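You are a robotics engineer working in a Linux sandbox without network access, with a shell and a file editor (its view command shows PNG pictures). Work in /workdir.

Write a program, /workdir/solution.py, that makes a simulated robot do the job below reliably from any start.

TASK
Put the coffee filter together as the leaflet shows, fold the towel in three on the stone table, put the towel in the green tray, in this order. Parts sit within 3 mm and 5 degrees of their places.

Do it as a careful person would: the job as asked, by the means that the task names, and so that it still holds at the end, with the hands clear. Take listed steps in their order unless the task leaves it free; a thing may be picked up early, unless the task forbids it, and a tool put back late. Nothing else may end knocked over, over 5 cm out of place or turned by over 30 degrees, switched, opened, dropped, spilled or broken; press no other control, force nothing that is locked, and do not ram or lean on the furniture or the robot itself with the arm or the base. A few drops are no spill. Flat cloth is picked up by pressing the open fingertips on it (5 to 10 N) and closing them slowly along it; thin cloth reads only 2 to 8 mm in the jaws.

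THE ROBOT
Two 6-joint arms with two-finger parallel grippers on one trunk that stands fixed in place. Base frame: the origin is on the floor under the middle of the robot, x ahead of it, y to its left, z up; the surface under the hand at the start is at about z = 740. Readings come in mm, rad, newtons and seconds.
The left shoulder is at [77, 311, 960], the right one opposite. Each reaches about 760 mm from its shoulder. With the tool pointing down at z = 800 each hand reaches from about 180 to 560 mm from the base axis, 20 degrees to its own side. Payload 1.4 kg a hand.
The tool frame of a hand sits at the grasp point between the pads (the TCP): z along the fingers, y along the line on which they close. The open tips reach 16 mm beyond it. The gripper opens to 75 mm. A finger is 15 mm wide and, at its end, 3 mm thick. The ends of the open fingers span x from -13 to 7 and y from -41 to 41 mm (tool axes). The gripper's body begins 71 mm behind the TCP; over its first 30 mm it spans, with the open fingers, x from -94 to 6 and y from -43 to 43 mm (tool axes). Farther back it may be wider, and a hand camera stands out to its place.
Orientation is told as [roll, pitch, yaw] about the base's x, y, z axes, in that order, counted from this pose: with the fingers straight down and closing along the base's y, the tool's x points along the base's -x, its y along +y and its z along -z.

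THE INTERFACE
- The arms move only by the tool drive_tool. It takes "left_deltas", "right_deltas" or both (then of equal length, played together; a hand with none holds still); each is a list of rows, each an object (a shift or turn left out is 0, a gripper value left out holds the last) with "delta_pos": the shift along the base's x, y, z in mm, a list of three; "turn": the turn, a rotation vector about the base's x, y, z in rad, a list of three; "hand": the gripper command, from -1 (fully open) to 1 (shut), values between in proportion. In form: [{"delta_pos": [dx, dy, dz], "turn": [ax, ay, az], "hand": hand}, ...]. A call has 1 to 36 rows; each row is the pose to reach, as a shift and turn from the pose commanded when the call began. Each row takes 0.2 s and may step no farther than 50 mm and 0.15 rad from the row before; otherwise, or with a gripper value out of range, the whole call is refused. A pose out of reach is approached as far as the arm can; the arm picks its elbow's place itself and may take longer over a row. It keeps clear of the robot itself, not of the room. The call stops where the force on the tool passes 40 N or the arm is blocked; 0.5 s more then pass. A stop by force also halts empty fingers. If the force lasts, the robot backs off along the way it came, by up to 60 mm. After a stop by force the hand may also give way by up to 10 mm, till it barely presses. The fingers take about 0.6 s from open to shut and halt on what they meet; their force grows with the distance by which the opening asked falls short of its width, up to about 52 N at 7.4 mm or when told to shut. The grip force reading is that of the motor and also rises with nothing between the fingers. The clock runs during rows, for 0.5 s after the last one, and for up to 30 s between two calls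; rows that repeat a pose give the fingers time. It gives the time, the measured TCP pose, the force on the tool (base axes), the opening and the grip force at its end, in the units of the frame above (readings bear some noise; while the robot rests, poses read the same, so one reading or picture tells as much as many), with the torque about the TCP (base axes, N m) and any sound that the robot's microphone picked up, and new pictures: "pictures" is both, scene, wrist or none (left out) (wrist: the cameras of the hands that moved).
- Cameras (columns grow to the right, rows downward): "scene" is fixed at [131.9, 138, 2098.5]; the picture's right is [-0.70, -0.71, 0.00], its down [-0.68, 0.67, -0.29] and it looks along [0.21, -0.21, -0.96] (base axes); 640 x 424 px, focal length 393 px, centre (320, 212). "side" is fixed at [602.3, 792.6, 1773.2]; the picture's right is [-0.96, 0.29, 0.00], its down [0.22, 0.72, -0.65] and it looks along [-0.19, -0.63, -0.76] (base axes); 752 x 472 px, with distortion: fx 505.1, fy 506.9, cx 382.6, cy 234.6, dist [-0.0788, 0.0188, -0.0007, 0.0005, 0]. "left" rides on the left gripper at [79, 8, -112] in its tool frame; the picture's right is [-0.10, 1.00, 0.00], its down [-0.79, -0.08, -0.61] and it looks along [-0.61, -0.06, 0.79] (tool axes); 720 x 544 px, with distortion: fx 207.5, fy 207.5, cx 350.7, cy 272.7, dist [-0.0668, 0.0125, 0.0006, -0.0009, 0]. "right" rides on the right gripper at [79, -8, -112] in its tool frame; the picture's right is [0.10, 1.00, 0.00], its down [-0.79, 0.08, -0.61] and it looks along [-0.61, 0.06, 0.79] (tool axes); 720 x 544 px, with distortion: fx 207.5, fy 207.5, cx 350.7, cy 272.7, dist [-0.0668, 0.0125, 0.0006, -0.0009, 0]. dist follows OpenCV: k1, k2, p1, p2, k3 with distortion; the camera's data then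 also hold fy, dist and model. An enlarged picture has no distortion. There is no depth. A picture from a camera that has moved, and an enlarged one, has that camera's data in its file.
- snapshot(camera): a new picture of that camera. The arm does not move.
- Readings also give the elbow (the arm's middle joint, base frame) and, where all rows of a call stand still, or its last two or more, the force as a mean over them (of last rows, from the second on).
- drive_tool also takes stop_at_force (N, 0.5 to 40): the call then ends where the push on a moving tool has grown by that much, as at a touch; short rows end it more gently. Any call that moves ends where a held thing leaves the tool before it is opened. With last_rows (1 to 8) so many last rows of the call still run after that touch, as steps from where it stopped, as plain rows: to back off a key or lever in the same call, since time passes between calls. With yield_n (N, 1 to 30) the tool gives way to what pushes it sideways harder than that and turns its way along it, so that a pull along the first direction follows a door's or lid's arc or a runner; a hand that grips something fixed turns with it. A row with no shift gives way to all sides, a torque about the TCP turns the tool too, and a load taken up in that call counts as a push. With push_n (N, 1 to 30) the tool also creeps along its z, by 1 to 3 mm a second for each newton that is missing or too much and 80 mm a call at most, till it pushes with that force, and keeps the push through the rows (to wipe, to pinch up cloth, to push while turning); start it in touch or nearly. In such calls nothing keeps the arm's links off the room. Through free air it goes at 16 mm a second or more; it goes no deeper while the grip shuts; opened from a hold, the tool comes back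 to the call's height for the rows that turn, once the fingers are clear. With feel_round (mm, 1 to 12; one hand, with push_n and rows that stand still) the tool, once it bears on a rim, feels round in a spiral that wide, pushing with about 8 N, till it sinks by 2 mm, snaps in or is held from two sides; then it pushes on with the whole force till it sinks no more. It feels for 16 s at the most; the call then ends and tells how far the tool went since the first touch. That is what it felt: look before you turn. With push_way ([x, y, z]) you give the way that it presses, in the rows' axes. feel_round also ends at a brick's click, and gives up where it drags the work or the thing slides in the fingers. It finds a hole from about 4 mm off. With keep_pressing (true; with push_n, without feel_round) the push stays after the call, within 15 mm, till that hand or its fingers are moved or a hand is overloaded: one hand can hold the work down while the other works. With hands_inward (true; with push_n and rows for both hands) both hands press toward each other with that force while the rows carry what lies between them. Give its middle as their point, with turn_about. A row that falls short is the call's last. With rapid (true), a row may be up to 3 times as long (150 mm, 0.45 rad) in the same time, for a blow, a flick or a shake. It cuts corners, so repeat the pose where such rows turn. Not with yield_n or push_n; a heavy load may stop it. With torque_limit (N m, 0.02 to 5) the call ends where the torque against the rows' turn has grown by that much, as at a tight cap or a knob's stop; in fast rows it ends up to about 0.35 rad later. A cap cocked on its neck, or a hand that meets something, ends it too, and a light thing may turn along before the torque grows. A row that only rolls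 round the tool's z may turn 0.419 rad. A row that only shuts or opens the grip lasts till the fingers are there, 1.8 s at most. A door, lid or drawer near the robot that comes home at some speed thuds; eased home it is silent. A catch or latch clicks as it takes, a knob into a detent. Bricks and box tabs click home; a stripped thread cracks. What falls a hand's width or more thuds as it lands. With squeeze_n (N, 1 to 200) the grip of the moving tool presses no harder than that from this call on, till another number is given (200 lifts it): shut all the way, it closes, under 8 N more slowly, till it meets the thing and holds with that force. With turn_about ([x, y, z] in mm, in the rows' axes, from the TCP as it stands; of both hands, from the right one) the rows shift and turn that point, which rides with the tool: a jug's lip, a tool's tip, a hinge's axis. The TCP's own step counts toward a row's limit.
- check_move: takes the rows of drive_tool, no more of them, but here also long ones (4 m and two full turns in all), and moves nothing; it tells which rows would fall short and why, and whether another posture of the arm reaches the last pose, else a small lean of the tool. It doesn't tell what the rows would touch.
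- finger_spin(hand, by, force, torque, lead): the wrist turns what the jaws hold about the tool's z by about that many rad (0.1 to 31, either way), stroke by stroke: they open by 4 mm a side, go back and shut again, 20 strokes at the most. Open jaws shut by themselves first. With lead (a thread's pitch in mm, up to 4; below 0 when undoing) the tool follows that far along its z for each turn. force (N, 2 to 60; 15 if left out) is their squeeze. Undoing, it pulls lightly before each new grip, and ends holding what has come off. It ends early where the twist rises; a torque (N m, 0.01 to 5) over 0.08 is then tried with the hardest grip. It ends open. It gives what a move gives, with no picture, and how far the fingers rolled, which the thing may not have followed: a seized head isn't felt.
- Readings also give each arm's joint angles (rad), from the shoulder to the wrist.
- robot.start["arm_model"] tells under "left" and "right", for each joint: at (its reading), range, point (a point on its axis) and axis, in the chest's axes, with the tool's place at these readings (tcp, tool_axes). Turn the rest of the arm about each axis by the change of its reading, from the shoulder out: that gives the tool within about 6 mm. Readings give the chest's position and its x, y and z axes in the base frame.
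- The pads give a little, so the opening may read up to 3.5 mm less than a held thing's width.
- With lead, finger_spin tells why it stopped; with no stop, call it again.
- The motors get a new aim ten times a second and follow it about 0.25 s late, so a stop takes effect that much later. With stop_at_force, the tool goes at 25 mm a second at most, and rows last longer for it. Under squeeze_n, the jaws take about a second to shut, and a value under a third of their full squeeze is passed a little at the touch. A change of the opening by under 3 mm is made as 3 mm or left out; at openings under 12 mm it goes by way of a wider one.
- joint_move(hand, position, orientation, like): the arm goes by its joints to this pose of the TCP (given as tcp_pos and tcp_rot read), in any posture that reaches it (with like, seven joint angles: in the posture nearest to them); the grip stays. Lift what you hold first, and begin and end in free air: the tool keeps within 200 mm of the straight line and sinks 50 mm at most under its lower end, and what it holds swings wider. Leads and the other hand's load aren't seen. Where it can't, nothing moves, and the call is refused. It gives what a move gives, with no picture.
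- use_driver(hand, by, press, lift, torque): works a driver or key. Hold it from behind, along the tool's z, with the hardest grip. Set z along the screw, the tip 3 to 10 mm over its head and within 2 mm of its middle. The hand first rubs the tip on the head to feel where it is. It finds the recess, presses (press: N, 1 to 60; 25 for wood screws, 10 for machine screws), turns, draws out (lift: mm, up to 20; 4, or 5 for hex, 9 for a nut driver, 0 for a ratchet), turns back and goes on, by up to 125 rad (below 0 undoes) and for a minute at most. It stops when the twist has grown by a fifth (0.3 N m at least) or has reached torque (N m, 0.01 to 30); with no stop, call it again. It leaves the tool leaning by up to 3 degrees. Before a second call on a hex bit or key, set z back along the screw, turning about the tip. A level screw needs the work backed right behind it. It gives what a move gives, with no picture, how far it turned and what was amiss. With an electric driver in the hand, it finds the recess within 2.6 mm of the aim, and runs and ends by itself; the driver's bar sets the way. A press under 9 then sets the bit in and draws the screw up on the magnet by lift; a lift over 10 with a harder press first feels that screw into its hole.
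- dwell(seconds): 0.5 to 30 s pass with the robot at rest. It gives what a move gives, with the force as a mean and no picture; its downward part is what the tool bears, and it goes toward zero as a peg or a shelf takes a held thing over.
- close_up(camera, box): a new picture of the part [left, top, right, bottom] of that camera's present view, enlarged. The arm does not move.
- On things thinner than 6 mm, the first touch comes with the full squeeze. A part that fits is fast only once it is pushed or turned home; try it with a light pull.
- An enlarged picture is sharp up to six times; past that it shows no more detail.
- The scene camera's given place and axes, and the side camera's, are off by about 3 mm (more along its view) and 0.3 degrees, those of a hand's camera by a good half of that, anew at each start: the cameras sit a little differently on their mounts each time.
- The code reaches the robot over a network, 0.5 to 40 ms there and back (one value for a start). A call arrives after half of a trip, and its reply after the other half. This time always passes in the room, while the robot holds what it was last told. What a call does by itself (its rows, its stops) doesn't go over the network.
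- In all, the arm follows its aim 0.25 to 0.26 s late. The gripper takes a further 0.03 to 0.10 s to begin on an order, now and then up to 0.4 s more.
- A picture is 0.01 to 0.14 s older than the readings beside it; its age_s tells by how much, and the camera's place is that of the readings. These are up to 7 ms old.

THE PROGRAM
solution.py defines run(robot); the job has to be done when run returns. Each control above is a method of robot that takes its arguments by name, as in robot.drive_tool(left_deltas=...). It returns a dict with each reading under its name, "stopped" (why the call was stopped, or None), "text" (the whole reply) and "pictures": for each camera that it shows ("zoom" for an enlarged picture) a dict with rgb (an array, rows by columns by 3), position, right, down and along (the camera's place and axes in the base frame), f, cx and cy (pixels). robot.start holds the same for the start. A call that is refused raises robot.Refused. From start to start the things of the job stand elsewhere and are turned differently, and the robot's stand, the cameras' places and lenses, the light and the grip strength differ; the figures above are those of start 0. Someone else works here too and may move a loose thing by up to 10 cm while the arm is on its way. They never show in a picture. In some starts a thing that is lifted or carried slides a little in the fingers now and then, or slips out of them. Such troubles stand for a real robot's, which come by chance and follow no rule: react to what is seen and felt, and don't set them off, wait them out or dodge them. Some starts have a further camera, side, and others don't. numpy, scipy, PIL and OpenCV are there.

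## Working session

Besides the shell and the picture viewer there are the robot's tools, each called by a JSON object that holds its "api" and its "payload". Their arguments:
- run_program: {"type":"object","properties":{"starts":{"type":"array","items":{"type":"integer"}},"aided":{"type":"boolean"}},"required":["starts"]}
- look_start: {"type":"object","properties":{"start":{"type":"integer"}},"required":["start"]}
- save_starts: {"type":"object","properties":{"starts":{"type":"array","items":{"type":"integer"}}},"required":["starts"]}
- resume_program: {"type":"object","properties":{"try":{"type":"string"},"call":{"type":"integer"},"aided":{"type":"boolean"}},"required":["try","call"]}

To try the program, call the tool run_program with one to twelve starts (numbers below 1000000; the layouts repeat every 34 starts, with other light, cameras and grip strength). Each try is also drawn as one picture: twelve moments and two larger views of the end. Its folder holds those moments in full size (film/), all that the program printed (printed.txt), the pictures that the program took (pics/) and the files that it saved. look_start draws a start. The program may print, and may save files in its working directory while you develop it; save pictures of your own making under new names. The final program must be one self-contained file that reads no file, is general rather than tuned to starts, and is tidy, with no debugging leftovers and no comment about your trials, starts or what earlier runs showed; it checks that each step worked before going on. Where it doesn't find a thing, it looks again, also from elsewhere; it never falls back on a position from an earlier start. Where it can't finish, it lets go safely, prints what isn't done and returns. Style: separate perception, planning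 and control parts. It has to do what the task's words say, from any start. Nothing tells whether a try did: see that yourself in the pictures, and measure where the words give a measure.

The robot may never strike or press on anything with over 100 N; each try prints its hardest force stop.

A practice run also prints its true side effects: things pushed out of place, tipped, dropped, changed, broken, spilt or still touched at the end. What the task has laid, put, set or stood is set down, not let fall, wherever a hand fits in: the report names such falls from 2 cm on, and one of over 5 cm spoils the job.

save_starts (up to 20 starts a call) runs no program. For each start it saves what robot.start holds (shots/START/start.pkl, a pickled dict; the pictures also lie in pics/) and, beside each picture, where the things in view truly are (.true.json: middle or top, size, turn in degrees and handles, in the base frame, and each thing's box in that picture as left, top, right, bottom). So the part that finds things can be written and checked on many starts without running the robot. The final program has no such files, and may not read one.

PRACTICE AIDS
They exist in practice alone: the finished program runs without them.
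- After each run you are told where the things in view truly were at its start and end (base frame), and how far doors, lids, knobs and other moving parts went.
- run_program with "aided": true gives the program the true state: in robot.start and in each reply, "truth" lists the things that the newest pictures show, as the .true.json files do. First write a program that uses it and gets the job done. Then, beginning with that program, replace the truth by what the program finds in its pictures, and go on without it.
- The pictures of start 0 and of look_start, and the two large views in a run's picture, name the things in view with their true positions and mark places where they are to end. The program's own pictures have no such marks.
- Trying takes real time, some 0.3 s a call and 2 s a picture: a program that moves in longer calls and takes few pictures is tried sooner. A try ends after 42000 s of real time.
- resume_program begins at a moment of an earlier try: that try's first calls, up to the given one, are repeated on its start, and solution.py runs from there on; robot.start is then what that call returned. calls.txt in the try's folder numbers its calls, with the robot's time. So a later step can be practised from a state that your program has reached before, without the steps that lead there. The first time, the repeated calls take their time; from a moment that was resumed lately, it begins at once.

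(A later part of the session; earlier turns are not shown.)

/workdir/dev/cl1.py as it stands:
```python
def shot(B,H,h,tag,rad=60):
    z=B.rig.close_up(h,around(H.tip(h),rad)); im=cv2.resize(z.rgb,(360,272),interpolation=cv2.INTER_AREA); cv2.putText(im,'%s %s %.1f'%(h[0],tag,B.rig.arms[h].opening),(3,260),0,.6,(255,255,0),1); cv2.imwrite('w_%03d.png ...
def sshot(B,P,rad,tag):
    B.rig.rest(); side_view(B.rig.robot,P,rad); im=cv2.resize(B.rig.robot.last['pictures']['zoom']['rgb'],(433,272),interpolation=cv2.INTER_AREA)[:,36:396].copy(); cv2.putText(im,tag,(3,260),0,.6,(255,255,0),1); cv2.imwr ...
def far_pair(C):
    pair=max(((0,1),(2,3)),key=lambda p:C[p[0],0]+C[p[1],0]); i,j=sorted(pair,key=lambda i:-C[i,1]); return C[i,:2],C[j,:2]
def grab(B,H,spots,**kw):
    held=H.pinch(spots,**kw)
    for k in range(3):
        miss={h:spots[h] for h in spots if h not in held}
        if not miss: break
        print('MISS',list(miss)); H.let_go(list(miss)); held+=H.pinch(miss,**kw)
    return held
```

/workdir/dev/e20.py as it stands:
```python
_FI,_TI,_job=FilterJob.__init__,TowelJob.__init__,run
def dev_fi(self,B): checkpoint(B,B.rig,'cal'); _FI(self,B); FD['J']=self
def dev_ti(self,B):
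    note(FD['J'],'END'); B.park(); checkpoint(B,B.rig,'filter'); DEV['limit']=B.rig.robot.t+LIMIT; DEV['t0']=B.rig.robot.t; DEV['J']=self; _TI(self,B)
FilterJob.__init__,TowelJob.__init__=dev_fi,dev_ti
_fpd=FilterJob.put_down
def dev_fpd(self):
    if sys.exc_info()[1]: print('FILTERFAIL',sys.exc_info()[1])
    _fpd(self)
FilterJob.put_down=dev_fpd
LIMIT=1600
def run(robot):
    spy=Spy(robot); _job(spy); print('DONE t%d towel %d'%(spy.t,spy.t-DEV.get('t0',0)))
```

```bash
cd /workdir/src && wc -l *.py && cat m_towel_job.py n_run.py
```

```text
    23 a_head.py
   282 b_geometry.py
   172 d_room.py
   177 dd_parts.py
   264 e_towel.py
   171 f_plan.py
   210 fa_plan_filter.py
   353 fb_plan_towel.py
   129 fc_plan_tray.py
   286 g_control.py
   132 h_job.py
   146 k_cloth.py
   455 l_filter_job.py
   378 m_towel_job.py
    27 n_run.py
  3205 total


# ======================================================================== the job: the towel

class TowelJob:
    """Open the towel, fold it in three and lay it in the tray.

    The towel is opened by going from hold to hold. Hung from one hand, its lowest point is a corner;
    laid from two corners, it shows the others; laid from the corners of a short edge, it lies flat.
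    """

    PATIENCE = 4500.0

    def __init__(self, bench):
        self.bench, self.rig = bench, bench.rig
        self.hands = ClothHands(bench)
        self.planner = TowelPlanner(bench.room, self.rig)
        self.span, self.ages = NARROW, dict.fromkeys(SIDES, 0)
        self.by_hem, self.folded, self.refusals = False, False, 0
        self.home = self.tray_rest = bench.slab("tray")
        self.errand, self.views_in_tray, self.board_home = None, [], None
        self.tray_steps = self.thin_grips = self.wedged_grips = 0

    def make_room(self):
        """Push the board aside if it lies where both hands have to work."""
        if not self.planner.lane:
            self.board_home = self.bench.slab("board")
            self.shove_board(board_aside(self.bench.room))
            self.planner = TowelPlanner(self.bench.room, self.rig)
        if not self.planner.lane:
            raise Failure("there is no free place on the table that both hands reach")

    def return_tray(self):
        """Slide the tray home if the work has ended while it was away."""
        def is_at(place):
            return lies_at(self.bench.slab("tray"), place, TrayErrand.HOME_TOLERANCE)

        if is_at(self.home) or not self.errand and not is_at(self.tray_rest):
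            return
        self.errand = TrayErrand(self.home, self.planner.lane, self.bench.table)
        for _ in range(5):
            towel = self.survey().box()
            if is_at(self.home):
                return
            self.slide_tray(self.errand.home, towel)
        raise Failure("the hand does not get it there")

    def return_board(self):
        if self.board_home and not self.shove_board(self.board_home):
            raise Failure("the hands do not get it there")

    def run(self):
        self.make_room()
        troubles = 0
        while self.rig.time < self.PATIENCE:
            self.hands.open_empty()
            held = self.hands.holding()
            try:
                if (self.from_table, self.from_one_hand, self.from_both_hands)[len(held)]():
                    return
            except Failure:
                self.put_down()
                troubles += 1
                if troubles > 12:
                    raise
        self.put_down()
        raise Failure("the towel does not come to lie right")

    def plan_anew(self):
        planner = TowelPlanner(self.bench.room, self.rig)
        if planner.lane:
            self.planner = planner

    # ---- looking

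    def off_limits(self, xy):
        room = self.bench.room
        return (room.table.distance(xy) > 40) | (room.board.distance(xy) < 4)

    def look(self, camera, middle, half):
        """The cloth round a place, in an enlarged picture."""
        view = self.rig.close_up(camera, at(middle + half * heading(np.arange(16) * np.pi / 8), TABLE_Z))
        arms = [arm for side, arm in self.rig.arms.items() if side != camera]
        return Cloth(view, middle, half, self.bench.table_colours[camera], self.off_limits,
                     lambda xy: behind_robot(arms, view.position, xy))

    def overviews(self):
        """Pictures of the table: from the scene camera with the hands parked, then from each hand."""
        self.bench.park()
        view = self.rig.picture("scene")
        if self.bench.find_again(view) and not self.errand:
            self.plan_anew()
        self.planner.room = self.bench.room
        yield "scene", view
        for pose in self.bench.poses_beside():
            self.rig.move("right", *pose, step=46.0)
            yield "right", self.rig.picture("right")
            self.bench.park(["right"])
        for side in SIDES:
            self.go(self.planner.lookouts(side, self.planner.lane.point(-THIRD, 0)), 45.0, best_tilt=0.35)
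            yield side, self.rig.picture(side)
            self.bench.park([side])

    def survey(self):
        """The whole towel, wherever it lies."""
        for camera, view in self.overviews():
            place = find_towel(view, self.bench.table.middle, self.bench.table_colours[camera], self.off_limits)
            cloth = place and self.look(camera, place[0], max(place[1], 110) + 65)
            if cloth and (cloth.tips or self.folded and self.views_in_tray):
                return self.look_again(cloth) if camera == "scene" and not cloth.is_whole() else cloth
        raise Failure("the towel is not to be seen")

    def look_again(self, cloth):
        """A fuller view of a towel that an arm or a shelf hides in part from the scene camera."""
        side, middle = min(SIDES, key=lambda side: norm(self.hands.tip(side)[:2] - cloth.middle)), cloth.middle
        outward = self.rig.arms[side].sign * self.rig.arms[side].kinematics.bearing(middle) > 0.9
        self.go(self.planner.over_stand(side, (-0.7, -0.3) if outward else (1.4, 1.1, 0.8, 0.25)), best_tilt=0.35)
        views = [cloth, self.look("scene", middle, 260.0)]
        if self.folded and not views[-1].is_whole() and not any(view.is_whole() for view in self.views_in_tray):
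            self.go(self.planner.lookouts(side, middle), 45.0, openings={side: FULL_OPENING}, best_tilt=0.35)
            views.append(self.look(side, middle, 230.0))
        self.bench.park()
        return max(views[::-1], key=lambda view: view.area * bool(view.tips))

    def hanging_length(self, side):
        """How far the towel hangs from one hand, as the other one sees it."""
        other, tip = self.rig.arms[OTHER[side]], self.hands.tip(side)
        if other.sign * other.kinematics.bearing(tip) < -0.85:
            self.go(self.planner.over_stand(other.side, (-0.7, -0.4, 0.0)), best_tilt=0.35)
        self.rig.stand({other.side: [0.0]})
        view = self.rig.close_up(other.side, around(tip - [0, 0, 300], 190))
        length = hang_length(view, tip, self.bench.table_colours[other.side]) or TOWEL_LENGTH
        return float(np.clip(length - 20, 200, 430))

    def accepts(self, flaw):
        """Whether a flaw of so many mm will do. Each refusal makes the next verdict a little milder."""
        good = flaw < 14 + 6 * self.refusals
        self.refusals += not good
        return good

    def is_neat(self, cloth):
        """Whether the folded towel will do. A fresh fold must leave a margin for its way into the tray."""
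        flaw = cloth.fold_flaw()
        return flaw < 32 and (self.tray_steps > 0 or self.accepts(flaw - 6))

    # ---- handling

    def go(self, choices, step=40.0, **options):
        """Follow the first of these ways that is clear."""
        self.hands.carry(self.planner.first_fit(choices, step), step, **options)

    def take(self, pinches):
        """Pinch, trying a hand that misses once more; lets go of all if one stays empty."""
        held = self.hands.pinch(pinches)
        missed = {side: pinch.again() for side, pinch in pinches.items() if side not in held}
        if missed:
            self.hands.let_go(missed)
            held += self.hands.pinch(missed)
        for side, pinch in pinches.items():
            self.ages[side] = 0
            if side not in held:
                self.planner.missed.append(pinch.edge.point)
        if len(held) < len(pinches):
            self.hands.let_go(pinches)
        self.span, self.by_hem = NARROW, False
        return len(held) == len(pinches)

    def both_hold(self):
        return len(self.hands.holding()) == 2

    def put_down(self):
        """Lower what the hands still hold to the table and let go."""
        sides = self.hands.holding()
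        if sides:
            middle = np.mean([self.hands.tip(side)[:2] for side in sides], axis=0)
            ways = ({side: [self.hands.stance(side) * [1, 1, 0, 1, 1]
                            + stance(share * (self.planner.lane.point(-130, 0) - middle), TABLE_Z + height, 0)]
                     for side in sides} for height in (25, 70, 140) for share in (1.0, 0.6, 0.3, 0.0))
            way = next((way for way in ways if self.planner.fits(way, 40.0)), None)
            if way:
                self.hands.carry(way)
            self.hands.let_go(sides)

    def lift(self):
        """Lift the towel with both hands till it hangs; tells whether both still hold it."""
        stances = {side: self.hands.stance(side) for side in SIDES}
        self.go(self.planner.gathers(stances, TABLE_Z + hang_depth(self.span) + 25, max(self.span - 20, NARROW)))
        return self.both_hold()

    def stretch(self, step, most):
        """Draw the hanging towel taut; tells whether both hands still hold it."""
        planner, hands = self.planner, self.hands
        along, aside = planner.lane.local(hands.tip("left") / 2 + hands.tip("right") / 2)
        for span in np.arange(self.span, most, step):
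            way = planner.abreast([(along, aside, TABLE_Z + hang_depth(self.span) + 25, span)])
            if not self.both_hold() or not planner.fits(way):
                break
            hands.carry(way)
            if hands.tension() > 3.2:
                break
        self.span = max(hands.span() - 5, NARROW)
        return self.both_hold()

    def lay(self):
        spans = np.arange(self.span - 18 * (self.span > SHORT_SPAN), NARROW - 1, -50)[:3]
        self.go(itertools.chain(*map(self.planner.lays, spans)))
        self.ages = {side: 0 if self.span > TOWEL_LENGTH + 10 else age + 1 for side, age in self.ages.items()}
        return self.both_hold()

    def turn_back(self):
        """Turn the end that hangs from the hands back on to the towel and let go."""
        lane, hold, hands = self.planner.lane, self.planner.hold, self.hands
        end = -THIRD - Pinch.INSET - 12
        hands.carry({side: [hold(side, lane.point(along, lane.local(hands.tip(side))[1]), TABLE_Z + height, lane.angle)
                            for along, height in ((end - 65, 85), (end - 35, 42), (end, 12))] for side in SIDES}, 30.0)
        hands.smooth_out()

    def fold(self):
        """Lay the towel away from the robot and, if its near edge lies well, fold it; tells whether it has."""
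        planner, hands = self.planner, self.hands
        self.go(planner.forward_lays(self.span), best_tilt=0.5)
        hem = self.both_hold() and planner.hem(self.look("scene", planner.lane.point(-130, 0), 240.0), -1)
        if hem and self.accepts(hem.flaw):
            hands.carry(planner.zigzag(hem, self.span), (40.0, 25.0, 25.0, 25.0, 20.0), best_tilt=0.5)
            self.folded = self.both_hold()
            self.tray_steps = self.thin_grips = self.wedged_grips = 0
            hands.smooth_out()
        return self.folded

    # ---- the next step, by how the towel is held

    def from_table(self):
        """Go on with the towel as it lies; tells whether the job is done."""
        cloth, planner = self.survey(), self.planner
        in_tray = planner.room.tray.distance(cloth.points).max() < 8
        self.views_in_tray = self.views_in_tray + [cloth] if in_tray else []
        self.folded = self.folded and (in_tray or self.tray_steps < 7 and self.is_neat(cloth))
        if self.folded and not in_tray:
            return self.into_tray(cloth)
        self.folded = self.folded and self.is_neat(max(self.views_in_tray[::-1], key=Cloth.is_whole))
        if self.errand:
            refold = not self.folded and planner.room.tray.distance(cloth.middle) < 0
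            goal = self.errand.outpost if refold else self.errand.home
            if not self.errand.has_arrived(planner.room.tray, goal):
                if self.errand.returns > 9 or not self.slide_tray(goal, cloth.box()):
                    raise Failure("the hand does not get the tray back")
                return False
        if self.folded:
            return True
        if self.errand:
            self.errand, self.tray_rest = None, planner.room.tray
            self.plan_anew()
        hem = planner.hem(cloth, 1)
        pinches = planner.side_pinches(hem.corners, hem.frame.angle) if hem else {}
        if len(pinches) == 2:
            if self.take(pinches):
                self.span, self.by_hem = max(self.hands.span() - 4, NARROW), self.accepts(hem.flaw)
        elif self.take(pinches or dict([planner.first_pinch(cloth)])) and pinches:
            self.go([planner.hem_pull(*pinches.popitem())], 20.0)
            self.hands.let_go(self.hands.holding())
        return False

    def from_one_hand(self):
        """Let the towel hang, lay its lower end out and take that with the other hand."""
        planner, hands = self.planner, self.hands
        side, = hands.holding()
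        other = OTHER[side]
        self.bench.park([other])
        if planner.tail_lines[side] is None:
            return self.put_down()
        first, last = planner.tail_lines[side]
        self.go(planner.hoists(side, hands.stance(side)))
        if not hands.holding([side]):
            return
        length = self.hanging_length(side)
        keep = length > 340
        places = [(first, TABLE_Z + length + 25), (first + 0.3 * (last - first), TABLE_Z + length - 35),
                  (last, TABLE_Z + max(length - 235, 30)), (last, TABLE_Z + 30)]
        hands.carry(planner.through(side, places[:-1] if keep else places))
        if not keep:
            hands.let_go([side])
            self.bench.park([side])
        spot = first + 0.25 * (last - first)
        self.go(planner.lookouts(other, spot), 45.0, openings={other: FULL_OPENING}, best_tilt=0.35)
        cloth, hold = self.look(other, spot, 180.0), hands.stance(side) if keep else None
        pinch = cloth.tips and planner.pinch_at(other, cloth.tip(unit(first - last)), hold)
        if pinch:
            self.take({other: pinch})
            self.span = length - 60 if keep else NARROW
        elif keep:
            self.bench.park([other])
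            hands.carry(planner.through(side, [(last, TABLE_Z + 30)]))
            hands.let_go([side])

    def from_both_hands(self):
        """Fold the towel if it hangs by a whole hem. Otherwise lay it out, for a better hold."""
        by_hem, self.by_hem = self.by_hem, False
        if not self.lift() or not (self.stretch(14.0, TOWEL_WIDTH) if by_hem else self.stretch(24.0, 460.0)):
            return
        if by_hem and (self.fold() or not self.both_hold() or not self.lift()):
            return
        if self.lay():
            cloth = self.look("scene", self.planner.lane.point(-90, 0), 260.0)
            if self.span < SHORT_SPAN and self.planner.hem(cloth, 1):
                self.turn_back()
            elif self.span < SHORT_SPAN and not by_hem and cloth.breadth_toward(self.planner.lane.along) > 240:
                self.by_hem = True
            else:
                self.change_hold(cloth)

    def change_hold(self, cloth):
        """Let go with one hand and take a corner that lies free with it."""
        planner, hands = self.planner, self.hands
        self.go(planner.leans({side: hands.stance(side) for side in SIDES}))
        side, pinch = (planner.next_pinch(cloth, {side: hands.stance(side) for side in SIDES}, self.ages)
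                       or (max(SIDES, key=self.ages.get), None))
        hands.let_go([side])
        corner = pinch and self.look(side, pinch.edge.point, 170.0).corner_near(pinch.edge.point)
        pinch = corner and planner.pinch_at(side, corner, hands.stance(OTHER[side]))
        if pinch:
            self.take({side: pinch})

    def shove_board(self, goal):
        """Push the board, with the filter on it, to a place; tells whether it has got there."""
        bench = self.bench
        for strokes_left in range(10, -1, -1):
            bench.park()
            if not bench.find_again(self.rig.picture("scene")):
                bench.find_again(self.rig.picture("right"))
            board = bench.slab("board")
            turn = abs(wrap(board.angle - goal.angle, np.pi))
            astray = abs(goal.local(board.middle)[1]) > 15 or turn > 0.3
            stroke = strokes_left and astray and board_stroke(bench.room, self.rig.arms, goal)
            if not stroke:
                return norm(board.middle - goal.middle) < 45 and turn < 0.45
            self.hands.shove(*stroke)

    def slide_tray(self, goal, towel):
        """Take the tray to a place, or look for it if it stays behind; tells whether there is a way to that place."""
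        outside_tray = self.planner.room.tray.distance(towel.middle) > 0
        move = self.errand.move(self.planner, goal, towel if outside_tray else None)
        if move and self.hands.slide(*move):
            self.bench.slabs["tray"] = np.r_[goal.middle, goal.angle]
        elif move:
            self.bench.find_again(self.rig.picture("right"))
        return move is not None

    def into_tray(self, cloth):
        """Bring the tray up behind the folded towel or, once it is there, draw the towel in."""
        planner = self.planner
        tray, packet = planner.room.tray, planner.packet(cloth)
        if not self.errand:
            self.home = self.home if lies_at(tray, self.tray_rest, 25) else tray
            self.errand = TrayErrand(self.home, planner.lane, planner.room.table)
        self.tray_steps += 1
        dock = tray_dock(packet, planner.room)
        if not lies_at(tray, dock, 22) and tray.distance(packet.middle) > 0:
            self.folded = planner.room.tray_space(dock.outline()).min() > -9 and self.slide_tray(dock, packet)
            return
        pinches, ways = planner.draw_in(packet, planner.grip_inset(cloth, packet) + 12 * min(self.thin_grips, 2),
                                        6 * (self.wedged_grips % 2))
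        if len(pinches) < 2:
            self.folded = False
        elif self.take(pinches):
            self.draw(ways)

    def draw(self, ways):
        """Lift the folded towel's corners and, if each grip has closed on all the layers, draw it along the ways."""
        hands = self.hands
        hands.carry({side: way[:1] for side, way in ways.items()}, 12.0)
        openings = [arm.opening for arm in hands.arms.values()]
        thin, wedged = min(openings) < 2.35, max(openings) > 8
        if (thin or wedged) and self.thin_grips + self.wedged_grips < 3:
            self.thin_grips, self.wedged_grips = self.thin_grips + thin, self.wedged_grips + wedged
            hands.carry({side: [at_height(way[0], TABLE_Z + 14)] for side, way in ways.items()}, 12.0)
        else:
            hands.carry({side: way[1:] for side, way in ways.items()}, 20.0)
        hands.smooth_out(TRAY_FLOOR_Z + 2)


# ======================================================================== the whole job

def attempt(step, task):
    """Do a step; tells whether it has worked, and says what is left undone if not."""
    try:
        step()
    except Failure as failure:
        print(f"Not done: {task}. Reason: {failure}.")
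        return False
    return True


def run(robot):
    bench = Bench(Rig(robot))
    towel_task = "fold the towel and put it in the tray"
    whole_task = f"put the coffee filter together, {towel_task}"
    if attempt(bench.calibrate, whole_task):
        coffee_filter = FilterJob(bench)
        if attempt(coffee_filter.run, whole_task):
            towel = TowelJob(bench)
            attempt(towel.run, towel_task)
            attempt(towel.return_tray, "put the tray back in its place")
            attempt(towel.return_board, "put the board back in its place")
            attempt(coffee_filter.confirm, "keep the coffee filter together")
    attempt(bench.park, "draw the hands back")
```

```bash
cd /workdir/dev && sed -n 3340,3352p ../solution.py; grep -n "draw_cloth" harness.py cl0.py cl1.py fl.py tw.py e20.py
```

```text
exec(open('/workdir/dev/vis.py').read())
DEV={}
def posts_from_truth(B):
    T=B.rig.robot.truth; B.posts=[(*(np.array(T[n]['centre'])+toff(B))[:2],32.,895. if 'cup' in n else 825.) for n in T if 'filter' in n and 'board' not in n and 'leaflet' not in n]
def tcorners(J): return np.array(J.rig.robot.truth['towel']['own_corners'])+toff(J.bench)
def put(im,txt): cv2.putText(im,txt,(4,432),0,.8,(0,0,0),4); cv2.putText(im,txt,(4,432),0,.8,(255,255,255),2)
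_look=TowelJob.look
def dev_look(self,camera,*a,**k):
    c=_look(self,camera,*a,**k); spy=self.rig.robot; v=self.rig.true_view(camera,View(spy.last['pictures']['zoom'])); t=spy.truth['towel']; C=tcorners(self); tag=sys._getframe(1).f_code.co_name.replace('from_','')[:4]+'F'*bool(self.folded)+'H'*bool(self.by_hem)
    im,P0=draw_cloth(c,v,''); f=441/len(im); im=cv2.resize(im,(441,441)); P=lambda p:tuple(int(a*f) for a in P0(p))
    put(im,'%d #%d %s o%.2f'%(start_no(),spy.n,tag,t['lies_open']))
    for i,p in enumerate(C): cv2.putText(im,str(i),P(p),0,.7,(255,0,255),2)
    TowelJob.im=(im,P,'top_%03d.png'%spy.n); cv2.imwrite(TowelJob.im[2],im[...,::-1])
tw.py:10:    im,P0=draw_cloth(c,v,''); f=441/len(im); im=cv2.resize(im,(441,441)); P=lambda p:tuple(int(a*f) for a in P0(p))
```

{"api": "run_program", "payload": {"starts": [252,320,338,372,287,288], "aided": true}}

```text
start 252: the program ran to its end; ended at 1921 s after 1242 calls; force stops 0; side effects: none; picture: runs/072_start252/film.png
truly, at the start (base frame, mm): plain filter cup middle [322.0, -41.0, 777.0], turned 1.0 degrees; pierced filter chamber middle [556.0, -161.0, 782.0], turned -131.0 degrees; filter plunger middle [375.0, 34.0, 773.0], turned 134.0 degrees; filter lid middle [451.0, -129.0, 761.0], turned 45.0 degrees; towel middle [319.0, -360.0, 762.0], its own corners [[338.0, -398.0, 741.0], [236.0, -412.0, 741.0], [274.0, -429.0, 776.0], [438.0, -299.0, 741.0]], 21% lying open; stone table top [350.0, -421.0, 740.0], turned -135.0 degrees; towel tray top [35.0, -461.0, 744.0], turned -134.0 degrees; coffee filter board middle [426.0, -105.0, 744.0], turned -135.0 degrees; green tray middle [35.0, -461.0, 751.0], turned -134.0 degrees; coffee filter leaflet middle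 [662.0, -494.0, 873.0], turned -129.0 degrees
truly, at the end (base frame, mm): plain filter cup middle [491.0, 111.0, 777.0], turned -4.0 degrees; pierced filter chamber middle [490.0, 111.0, 833.0], turned -108.0 degrees; filter plunger middle [492.0, 111.0, 831.0], turned 162.0 degrees; filter lid middle [489.0, 111.0, 873.0], turned 62.0 degrees; towel middle [27.0, -469.0, 748.0], its own corners [[175.0, -530.0, 745.0], [-14.0, -320.0, 745.0], [-127.0, -436.0, 747.0], [74.0, -616.0, 754.0]], 41% lying open; stone table top [350.0, -421.0, 740.0], turned -135.0 degrees; towel tray top [33.0, -469.0, 744.0], turned -133.0 degrees; green tray middle [33.0, -469.0, 751.0], turned -133.0 degrees

start 320: the program ran to its end; ended at 1848 s after 1212 calls; force stops 0; side effects: none; picture: runs/072_start320/film.png
truly, at the start (base frame, mm): plain filter cup middle [322.0, -41.0, 777.0], turned 1.0 degrees; pierced filter chamber middle [556.0, -161.0, 782.0], turned -131.0 degrees; filter plunger middle [375.0, 34.0, 773.0], turned 134.0 degrees; filter lid middle [451.0, -129.0, 761.0], turned 45.0 degrees; towel middle [319.0, -360.0, 762.0], its own corners [[338.0, -398.0, 741.0], [236.0, -412.0, 741.0], [274.0, -429.0, 776.0], [438.0, -299.0, 741.0]], 21% lying open; stone table top [350.0, -421.0, 740.0], turned -135.0 degrees; towel tray top [35.0, -461.0, 744.0], turned -134.0 degrees; coffee filter board middle [426.0, -105.0, 744.0], turned -135.0 degrees; green tray middle [35.0, -461.0, 751.0], turned -134.0 degrees
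truly, at the end (base frame, mm): plain filter cup middle [486.0, 108.0, 777.0], turned -2.0 degrees; pierced filter chamber middle [485.0, 108.0, 833.0], turned -105.0 degrees; filter plunger middle [485.0, 106.0, 831.0], turned 165.0 degrees; filter lid middle [485.0, 108.0, 873.0], turned 69.0 degrees; towel middle [340.0, -267.0, 744.0], its own corners [[383.0, -145.0, 746.0], [339.0, -370.0, 743.0], [475.0, -408.0, 750.0], [482.0, -129.0, 741.0]], 64% lying open; stone table top [350.0, -421.0, 740.0], turned -135.0 degrees; towel tray top [35.0, -461.0, 744.0], turned -134.0 degrees; green tray middle [35.0, -461.0, 751.0], turned -134.0 degrees

start 338: the program ran to its end; ended at 2112 s after 1380 calls; force stops 1, the hardest at 44 N; side effects: checked towel is still touched; picture: runs/072_start338/film.png
truly, at the start (base frame, mm): plain filter cup middle [718.0, -186.0, 775.0], turned 18.0 degrees; pierced filter chamber middle [506.0, -131.0, 782.0], turned 25.0 degrees; filter plunger middle [444.0, -28.0, 770.0], turned 42.0 degrees; filter lid middle [596.0, -161.0, 761.0], turned 41.0 degrees; towel middle [334.0, -346.0, 768.0], its own corners [[361.0, -383.0, 741.0], [281.0, -419.0, 741.0], [308.0, -426.0, 763.0], [321.0, -259.0, 791.0]], 17% lying open; stone table top [456.0, -456.0, 740.0], turned -135.0 degrees; towel tray top [141.0, -505.0, 744.0], turned -123.0 degrees; green tray middle [141.0, -505.0, 751.0], turned -123.0 degrees
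truly, at the end (base frame, mm): plain filter cup middle [599.0, 82.0, 777.0], turned -41.0 degrees; pierced filter chamber middle [599.0, 83.0, 833.0], turned 22.0 degrees; filter plunger middle [601.0, 83.0, 831.0], turned 25.0 degrees; filter lid middle [599.0, 85.0, 873.0], turned -13.0 degrees; towel middle [366.0, -269.0, 752.0], its own corners [[529.0, -253.0, 750.0], [444.0, -455.0, 758.0], [354.0, -133.0, 755.0], [320.0, -184.0, 742.0]], 45% lying open; stone table top [456.0, -456.0, 740.0], turned -135.0 degrees; towel tray top [141.0, -505.0, 744.0], turned -123.0 degrees; coffee filter board middle [650.0, -10.0, 744.0], turned -142.0 degrees; coffee filter leaflet middle [762.0, -490.0, 873.0], turned -133.0 degrees; green tray middle [141.0, -505.0, 751.0], turned -123.0 degrees; snack board middle [824.0, -138.0, 504.0], turned -135.0 degrees; soya carton middle [851.0, -165.0, 524.0], turned -135.0 degrees

start 372: the program ran to its end; ended at 1925 s after 1209 calls; force stops 0; side effects: none; picture: runs/072_start372/film.png
truly, at the start (base frame, mm): plain filter cup middle [718.0, -186.0, 775.0], turned 18.0 degrees; pierced filter chamber middle [506.0, -131.0, 782.0], turned 25.0 degrees; filter plunger middle [444.0, -28.0, 770.0], turned 42.0 degrees; filter lid middle [596.0, -161.0, 761.0], turned 41.0 degrees; towel middle [334.0, -346.0, 768.0], its own corners [[361.0, -383.0, 741.0], [281.0, -419.0, 741.0], [308.0, -426.0, 763.0], [321.0, -259.0, 791.0]], 17% lying open; stone table top [456.0, -456.0, 740.0], turned -135.0 degrees; towel tray top [141.0, -505.0, 744.0], turned -123.0 degrees; green tray middle [141.0, -505.0, 751.0], turned -123.0 degrees
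truly, at the end (base frame, mm): plain filter cup middle [584.0, 79.0, 777.0], turned 32.0 degrees; pierced filter chamber middle [584.0, 80.0, 833.0], turned 8.0 degrees; filter plunger middle [583.0, 79.0, 831.0], turned 23.0 degrees; filter lid middle [584.0, 81.0, 873.0], turned 44.0 degrees; towel middle [421.0, -329.0, 752.0], its own corners [[492.0, -251.0, 750.0], [411.0, -186.0, 752.0], [428.0, -248.0, 742.0], [418.0, -432.0, 741.0]], 26% lying open; stone table top [456.0, -456.0, 740.0], turned -135.0 degrees; towel tray top [141.0, -505.0, 744.0], turned -123.0 degrees; green tray middle [141.0, -505.0, 751.0], turned -123.0 degrees

start 287: the program ran to its end; ended at 854 s after 646 calls; force stops 0; side effects: none; picture: runs/072_start287/film.png
truly, at the start (base frame, mm): plain filter cup middle [548.0, 228.0, 777.0], turned -107.0 degrees; pierced filter chamber middle [373.0, 297.0, 782.0], turned -158.0 degrees; filter plunger middle [290.0, 302.0, 773.0], turned -64.0 degrees; filter lid middle [472.0, 285.0, 761.0], turned 83.0 degrees; towel middle [516.0, -39.0, 763.0], its own corners [[563.0, -44.0, 741.0], [525.0, -153.0, 741.0], [543.0, -118.0, 765.0], [554.0, 100.0, 741.0]], 21% lying open; stone table top [595.0, -50.0, 740.0], turned -90.0 degrees; towel tray top [411.0, -299.0, 744.0], turned -96.0 degrees; coffee filter board middle [438.0, 290.0, 744.0], turned -97.0 degrees; green tray middle [411.0, -299.0, 751.0], turned -96.0 degrees
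truly, at the end (base frame, mm): plain filter cup middle [541.0, 308.0, 777.0], turned -99.0 degrees; pierced filter chamber middle [540.0, 307.0, 833.0], turned -151.0 degrees; filter plunger middle [539.0, 307.0, 831.0], turned -27.0 degrees; filter lid middle [539.0, 307.0, 873.0], turned 74.0 degrees; towel middle [417.0, -307.0, 749.0], its own corners [[530.0, -396.0, 765.0], [278.0, -355.0, 745.0], [309.0, -199.0, 764.0], [575.0, -290.0, 748.0]], 37% lying open; stone table top [595.0, -50.0, 740.0], turned -90.0 degrees; towel tray top [409.0, -298.0, 744.0], turned -96.0 degrees; green tray middle [409.0, -298.0, 751.0], turned -96.0 degrees; coffee filter board middle [438.0, 289.0, 744.0], turned -97.0 degrees

start 288: the program ran to its end; ended at 2076 s after 1556 calls; force stops 0; side effects: none; picture: runs/072_start288/film.png
truly, at the start (base frame, mm): plain filter cup middle [589.0, 187.0, 776.0], turned 110.0 degrees; pierced filter chamber middle [587.0, 276.0, 780.0], turned -50.0 degrees; filter plunger middle [294.0, 280.0, 770.0], turned -36.0 degrees; filter lid middle [326.0, 133.0, 760.0], turned 92.0 degrees; towel middle [423.0, -103.0, 759.0], its own corners [[476.0, -99.0, 741.0], [448.0, -193.0, 741.0], [430.0, -208.0, 749.0], [319.0, -25.0, 741.0]], 24% lying open; stone table top [595.0, -100.0, 740.0], turned -90.0 degrees; towel tray top [406.0, -390.0, 744.0], turned -98.0 degrees; green tray middle [406.0, -390.0, 751.0], turned -98.0 degrees; coffee filter board middle [428.0, 210.0, 744.0], turned -87.0 degrees
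truly, at the end (base frame, mm): plain filter cup middle [460.0, 224.0, 777.0], turned 100.0 degrees; pierced filter chamber middle [470.0, 219.0, 829.0], turned -74.0 degrees; filter plunger middle [294.0, 280.0, 770.0], turned -36.0 degrees; filter lid middle [326.0, 133.0, 760.0], turned 92.0 degrees; towel middle [423.0, -103.0, 759.0], its own corners [[476.0, -99.0, 741.0], [448.0, -193.0, 741.0], [430.0, -208.0, 749.0], [319.0, -25.0, 741.0]], 24% lying open; stone table top [595.0, -100.0, 740.0], turned -90.0 degrees; towel tray top [406.0, -390.0, 744.0], turned -98.0 degrees; green tray middle [406.0, -390.0, 751.0], turned -98.0 degrees; coffee filter board middle [428.0, 210.0, 744.0], turned -87.0 degrees
```

```bash
cd /workdir/runs/072_start288; wc -l log.txt; cut -c1-200 log.txt | head -90; cat printed.txt | tail -5
```

```text
902 log.txt
#1 t=2/2 l[8] [174.1, 331.0, 1028.9] F[0.8, 0.1, -0.2] op 75.0 r[8] [174.4, -331.6, 1029.7] F[-0.4, -0.9, 0.4] op 75.0 
#4 t=6/7 l[7] [280.7, 87.5, 958.9] F[-2.9, 2.3, -0.6] op 75.0 
#7 t=9/10 l[4] [369.4, 179.0, 886.0] F[-3.5, 1.5, -0.9] op 75.0 
#10 t=12/16 l[8] [439.2, 131.4, 902.5] F[-4.9, 1.7, -0.6] op 75.0 
#13 t=15/20 l[6] [458.7, -22.0, 932.2] F[-4.4, 4.5, -1.3] op 75.0 
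#16 t=19/24 l[12] [356.9, -90.2, 938.2] F[-4.6, 5.2, -1.6] op 75.0 
#19 t=21/27 l[5] [287.1, -29.0, 888.4] F[1.7, -1.7, 0.3] op 75.0 
#22 t=25/32 l[12] [279.8, 26.1, 899.9] F[2.0, -2.2, 0.4] op 75.0 
#25 t=29/36 l[10] [173.7, 330.0, 1029.2] F[-0.3, 1.0, -1.5] op 75.0 
#26 t=31/37 r[6] [307.8, -148.5, 959.0] F[-1.9, -1.2, -0.8] op 75.0 
#29 t=33/40 r[4] [391.3, -267.9, 885.1] F[-3.2, -0.9, -0.8] op 75.0 
#32 t=37/44 r[9] [473.4, -238.8, 902.0] F[-5.2, -0.8, -0.2] op 75.0 
#35 t=40/47 r[6] [532.6, -97.3, 928.1] F[-4.7, -3.4, -2.0] op 75.0 
#38 t=44/51 r[12] [452.6, -4.9, 941.6] F[-4.5, -3.2, -1.6] op 75.0 
#41 t=46/54 r[5] [362.7, -47.3, 887.8] F[2.8, 3.4, -0.4] op 75.0 
#44 t=50/59 r[12] [336.0, -91.3, 898.7] F[3.4, 1.5, 0.3] op 75.0 
#47 t=54/63 r[9] [174.0, -332.6, 1031.2] F[-0.7, -0.2, -2.1] op 75.0 
CAL {'scene': (164, 0.37), 'right': (755, 0.68), 'left': (764, 0.49)} [ 1.4 -0.9  1.5 -2.1 -1.1  0.7] [-1.1  1.5 -1.4  4.9  2.3 -0.2]
#48 t=58/68 l[1] [172.4, 328.9, 1030.3] F[-0.5, 0.7, 1.3] op 75.0 
CHECKPOINT cal 48
#49 t=58/69 r[2] [192.8, -327.5, 1030.1] F[0.1, -1.2, 0.8] op 75.0 
#52 t=62/72 l[7] [312.3, 137.7, 886.2] F[-1.3, 1.3, -1.4] op 75.0 
TRACK #54 plunger seen 0.54 moved [-9.8  7.7 26.8] tilt 21.3/16 err [  26.6 -141.    26.3]
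TRACK #54 lid seen 0.82 moved [-1.7  0.8  1.4] tilt 18.6/19 err [4.4 3.4 0.1]
#55 t=65/75 l[7] [583.4, 209.0, 889.0] F[-3.8, 0.9, -0.8] op 75.0 
TRACK #57 cup seen 0.89 moved [ 4.8 -5.9 -0.5] tilt 16.2/16 err [ 8.3 -8.  -0.4]
TRACK #57 chamber seen 0.90 moved [  8.3  -2.  -10.5] tilt 16.3/20 err [  8.9 -97.   -9.1]
#58 t=68/79 l[8] [277.6, 259.6, 893.5] F[1.9, -1.4, 1.1] op 75.0 
TRACK #60 plunger seen 0.87 moved [ 1.6  0.1 -3.9] tilt 15.2/16 err [ 9.2  2.3 -3.7]
TRACK #60 lid seen 0.34 moved [ 5.4  6.8 -8.1] tilt 8.3/19 err [-18.6 147.7  -9.2]
#61 t=71/82 l[8] [581.7, 298.4, 885.2] F[-4.0, -0.4, -0.9] op 75.0 
TRACK #63 cup seen 0.30 moved [-18.2  -6.3  23. ] tilt 10.6/16 err [-3.6 88.6 22.5]
TRACK #63 chamber seen 0.34 moved [-21.1  -0.6  22.8] tilt 5.2/20 err [-11.5  -0.4  23. ]
#64 t=74/85 l[7] [581.8, 285.5, 884.0] F[7.3, 0.4, 1.2] op 75.0 
#67 t=79/90 l[15] [580.3, 313.6, 884.6] F[1.2, -0.1, -0.8] op 75.0 
TRACK #69 cup seen 0.32 moved [-8.4  7.3 16.4] tilt 19.9/16 err [ 7.8 96.5 17.2]
TRACK #69 chamber seen 0.29 moved [-10.2  20.3  18.5] tilt 18.1/20 err [-2.9 12.7 20.2]
#70 t=82/93 l[8] [575.0, 298.0, 885.2] F[4.1, 0.2, 0.0] op 75.0 
#73 t=85/96 l[7] [576.8, 284.2, 885.2] F[7.2, 0.1, 1.0] op 75.0 
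#76 t=90/100 l[15] [580.7, 312.5, 883.5] F[6.2, 0.7, 1.2] op 75.0 
LYING #78 cup 3 seen 0.22 at [621.9 259.6 768. ] axis [-0.  1.  0.] err [43.  84.4 -8. ] 16
LYING #78 chamber 3 seen 0.24 at [621.9 259.6 768. ] axis [0. 1. 0.] err [ 45.   -4.6 -12. ] 20
LYING #78 lid 3 seen 0.19 at [558.3 290.8 752.8] axis [-0.3  0.5 -0.8] err [242.5 169.6  -7.2] 19
#79 t=94/105 l[8] [300.7, 212.3, 887.7] F[1.0, -1.3, 0.5] op 75.0 
#82 t=98/109 l[14] [676.4, -37.3, 877.3] F[-6.9, 2.9, 1.6] op 75.0 
#85 t=102/112 l[9] [579.0, -87.2, 873.8] F[-5.1, 4.9, 1.0] op 75.0 
#88 t=108/118 l[20] [668.9, 78.9, 869.4] F[-7.9, 0.4, 1.6] op 75.0 
#91 t=112/122 l[11] [383.6, 70.2, 882.6] F[2.7, -1.7, -0.1] op 75.0 
#94 t=115/125 l[8] [380.7, 58.3, 885.6] F[-3.0, 2.7, -0.7] op 75.0 
#97 t=118/128 l[8] [437.0, -41.8, 886.9] F[-4.2, 4.3, -0.7] op 75.0 
#100 t=121/132 l[8] [430.9, -52.3, 882.6] F[5.2, -4.5, 0.8] op 75.0 
#103 t=124/135 l[7] [531.9, -36.5, 888.0] F[-0.9, 1.1, 0.8] op 75.0 
#106 t=128/139 l[8] [523.6, -58.4, 879.0] F[-3.9, 4.7, 0.0] op 75.0 
#109 t=130/142 l[6] [670.7, -24.2, 870.9] F[-5.7, 3.8, 1.1] op 75.0 
#112 t=134/145 l[9] [571.9, -85.5, 877.1] F[-4.6, 7.6, 1.0] op 75.0 
#115 t=140/151 l[20] [664.5, 78.4, 871.3] F[-7.1, 0.6, 0.3] op 75.0 
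LYING #117 cup 3 seen 0.10 at [695.9 -74.4 768. ] axis [-0.9  0.5  0. ] err [ 117.  -249.6   -8. ] 16
LYING #117 chamber 3 seen 0.10 at [699.9 -76.4 768. ] axis [-0.9  0.5  0. ] err [ 123.  -340.6  -12. ] 20
LYING #117 lid 3 seen 0.16 at [712.4 -85.1 752.8] axis [-0.6  0.2 -0.8] err [ 396.6 -206.3   -7.2] 19
#118 t=144/156 l[11] [378.9, 73.9, 882.0] F[2.1, -0.9, 0.3] op 75.0 
#121 t=147/159 l[8] [378.8, 60.6, 886.4] F[-1.7, 2.6, -0.2] op 75.0 
#124 t=152/164 l[14] [393.9, 79.6, 887.7] F[-3.2, 2.1, -0.7] op 75.0 
#127 t=158/169 l[21] [385.8, 52.0, 886.2] F[-3.4, 3.4, -0.6] op 75.0 
#130 t=164/176 l[26] [404.5, 76.2, 886.4] F[0.2, -0.2, 0.0] op 75.0 
LYING #132 cup 5 seen 0.06 at [385.9  83.6 768. ] axis [1.  0.1 0. ] err [-193.   -91.6   -8. ] 16
LYING #132 chamber 5 seen 0.06 at [385.9  85.6 768. ] axis [0.8 0.6 0. ] err [-191.  -178.6  -12. ] 20
LYING #132 lid 5 seen 0.07 at [405.8  20.6 752.8] axis [-0.6  0.  -0.8] err [  90.  -100.6   -7.2] 19
#133 t=169/181 l[13] [438.3, -35.4, 887.5] F[-4.9, 3.8, -1.1] op 75.0 
#136 t=172/184 l[7] [432.0, -51.0, 886.5] F[-5.1, 5.4, -1.0] op 75.0 
#139 t=177/188 l[14] [448.3, -31.0, 884.3] F[-5.1, 4.1, -0.6] op 75.0 
LYING #141 cup 3 seen 0.20 at [421.9 -34.4 768. ] axis [-0.1 -1.  -0. ] err [-157.  -209.6   -8. ] 16
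LYING #141 chamber 3 seen 0.18 at [423.9 -32.4 768. ] axis [0.1 1.  0. ] err [-153.  -296.6  -12. ] 20
LYING #141 lid 3 seen 0.22 at [414.4 -48.4 752.8] axis [ 0.6  0.  -0.8] err [  98.6 -169.6   -7.2] 19
#142 t=181/192 l[9] [528.1, -34.6, 883.0] F[6.3, -4.9, -0.6] op 75.0 
#145 t=184/195 l[7] [519.2, -55.3, 883.3] F[-4.2, 4.8, -0.7] op 75.0 
#148 t=188/199 l[15] [544.8, -26.0, 880.5] F[-0.3, 0.0, 0.3] op 75.0 
LYING #150 cup 3 seen 0.09 at [515.9 -44.4 768. ] axis [-0.7  0.7  0. ] err [ -63.  -219.6   -8. ] 16
LYING #150 chamber 3 seen 0.09 at [517.9 -50.4 768. ] axis [-0.6  0.8  0. ] err [ -59.  -314.6  -12. ] 20
LYING #150 lid 3 seen 0.07 at [557.7 -32.6 752.8] axis [-0.4 -0.4 -0.8] err [ 241.8 -153.7   -7.2] 19
#151 t=193/203 l[13] [409.6, 216.7, 886.8] F[3.0, -0.5, -0.6] op 75.0 
#154 t=196/207 l[6] [397.3, 457.7, 885.9] F[-3.1, -1.8, -0.4] op 75.0 
#157 t=199/210 l[7] [407.5, 442.5, 887.2] F[-3.4, -1.1, -0.6] op 75.0 
#160 t=204/215 l[16] [676.1, 125.2, 878.6] F[-6.3, 2.1, 0.9] op 75.0 
#163 t=207/219 l[9] [674.9, 102.7, 877.6] F[1.1, 0.6, 1.1] op 75.0 
#166 t=211/223 l[9] [676.4, 88.2, 875.8] F[0.7, -0.4, -0.7] op 75.0 
#169 t=214/227 l[10] [672.7, 63.5, 877.7] F[-0.5, 0.2, 1.8] op 75.0 
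#172 t=218/231 l[9] [675.0, -30.3, 871.9] F[-3.9, 1.3, 1.7] op 75.0 
#175 t=221/235 l[9] [582.2, -89.6, 877.6] F[-4.9, 6.1, 1.1] op 75.0 
#178 t=225/239 l[9] [677.7, 167.4, 879.8] F[-8.1, 2.7, -0.8] op 75.0 
#181 t=228/243 l[9] [678.5, 137.4, 876.4] F[-7.1, 4.4, 0.1] op 75.0 
```

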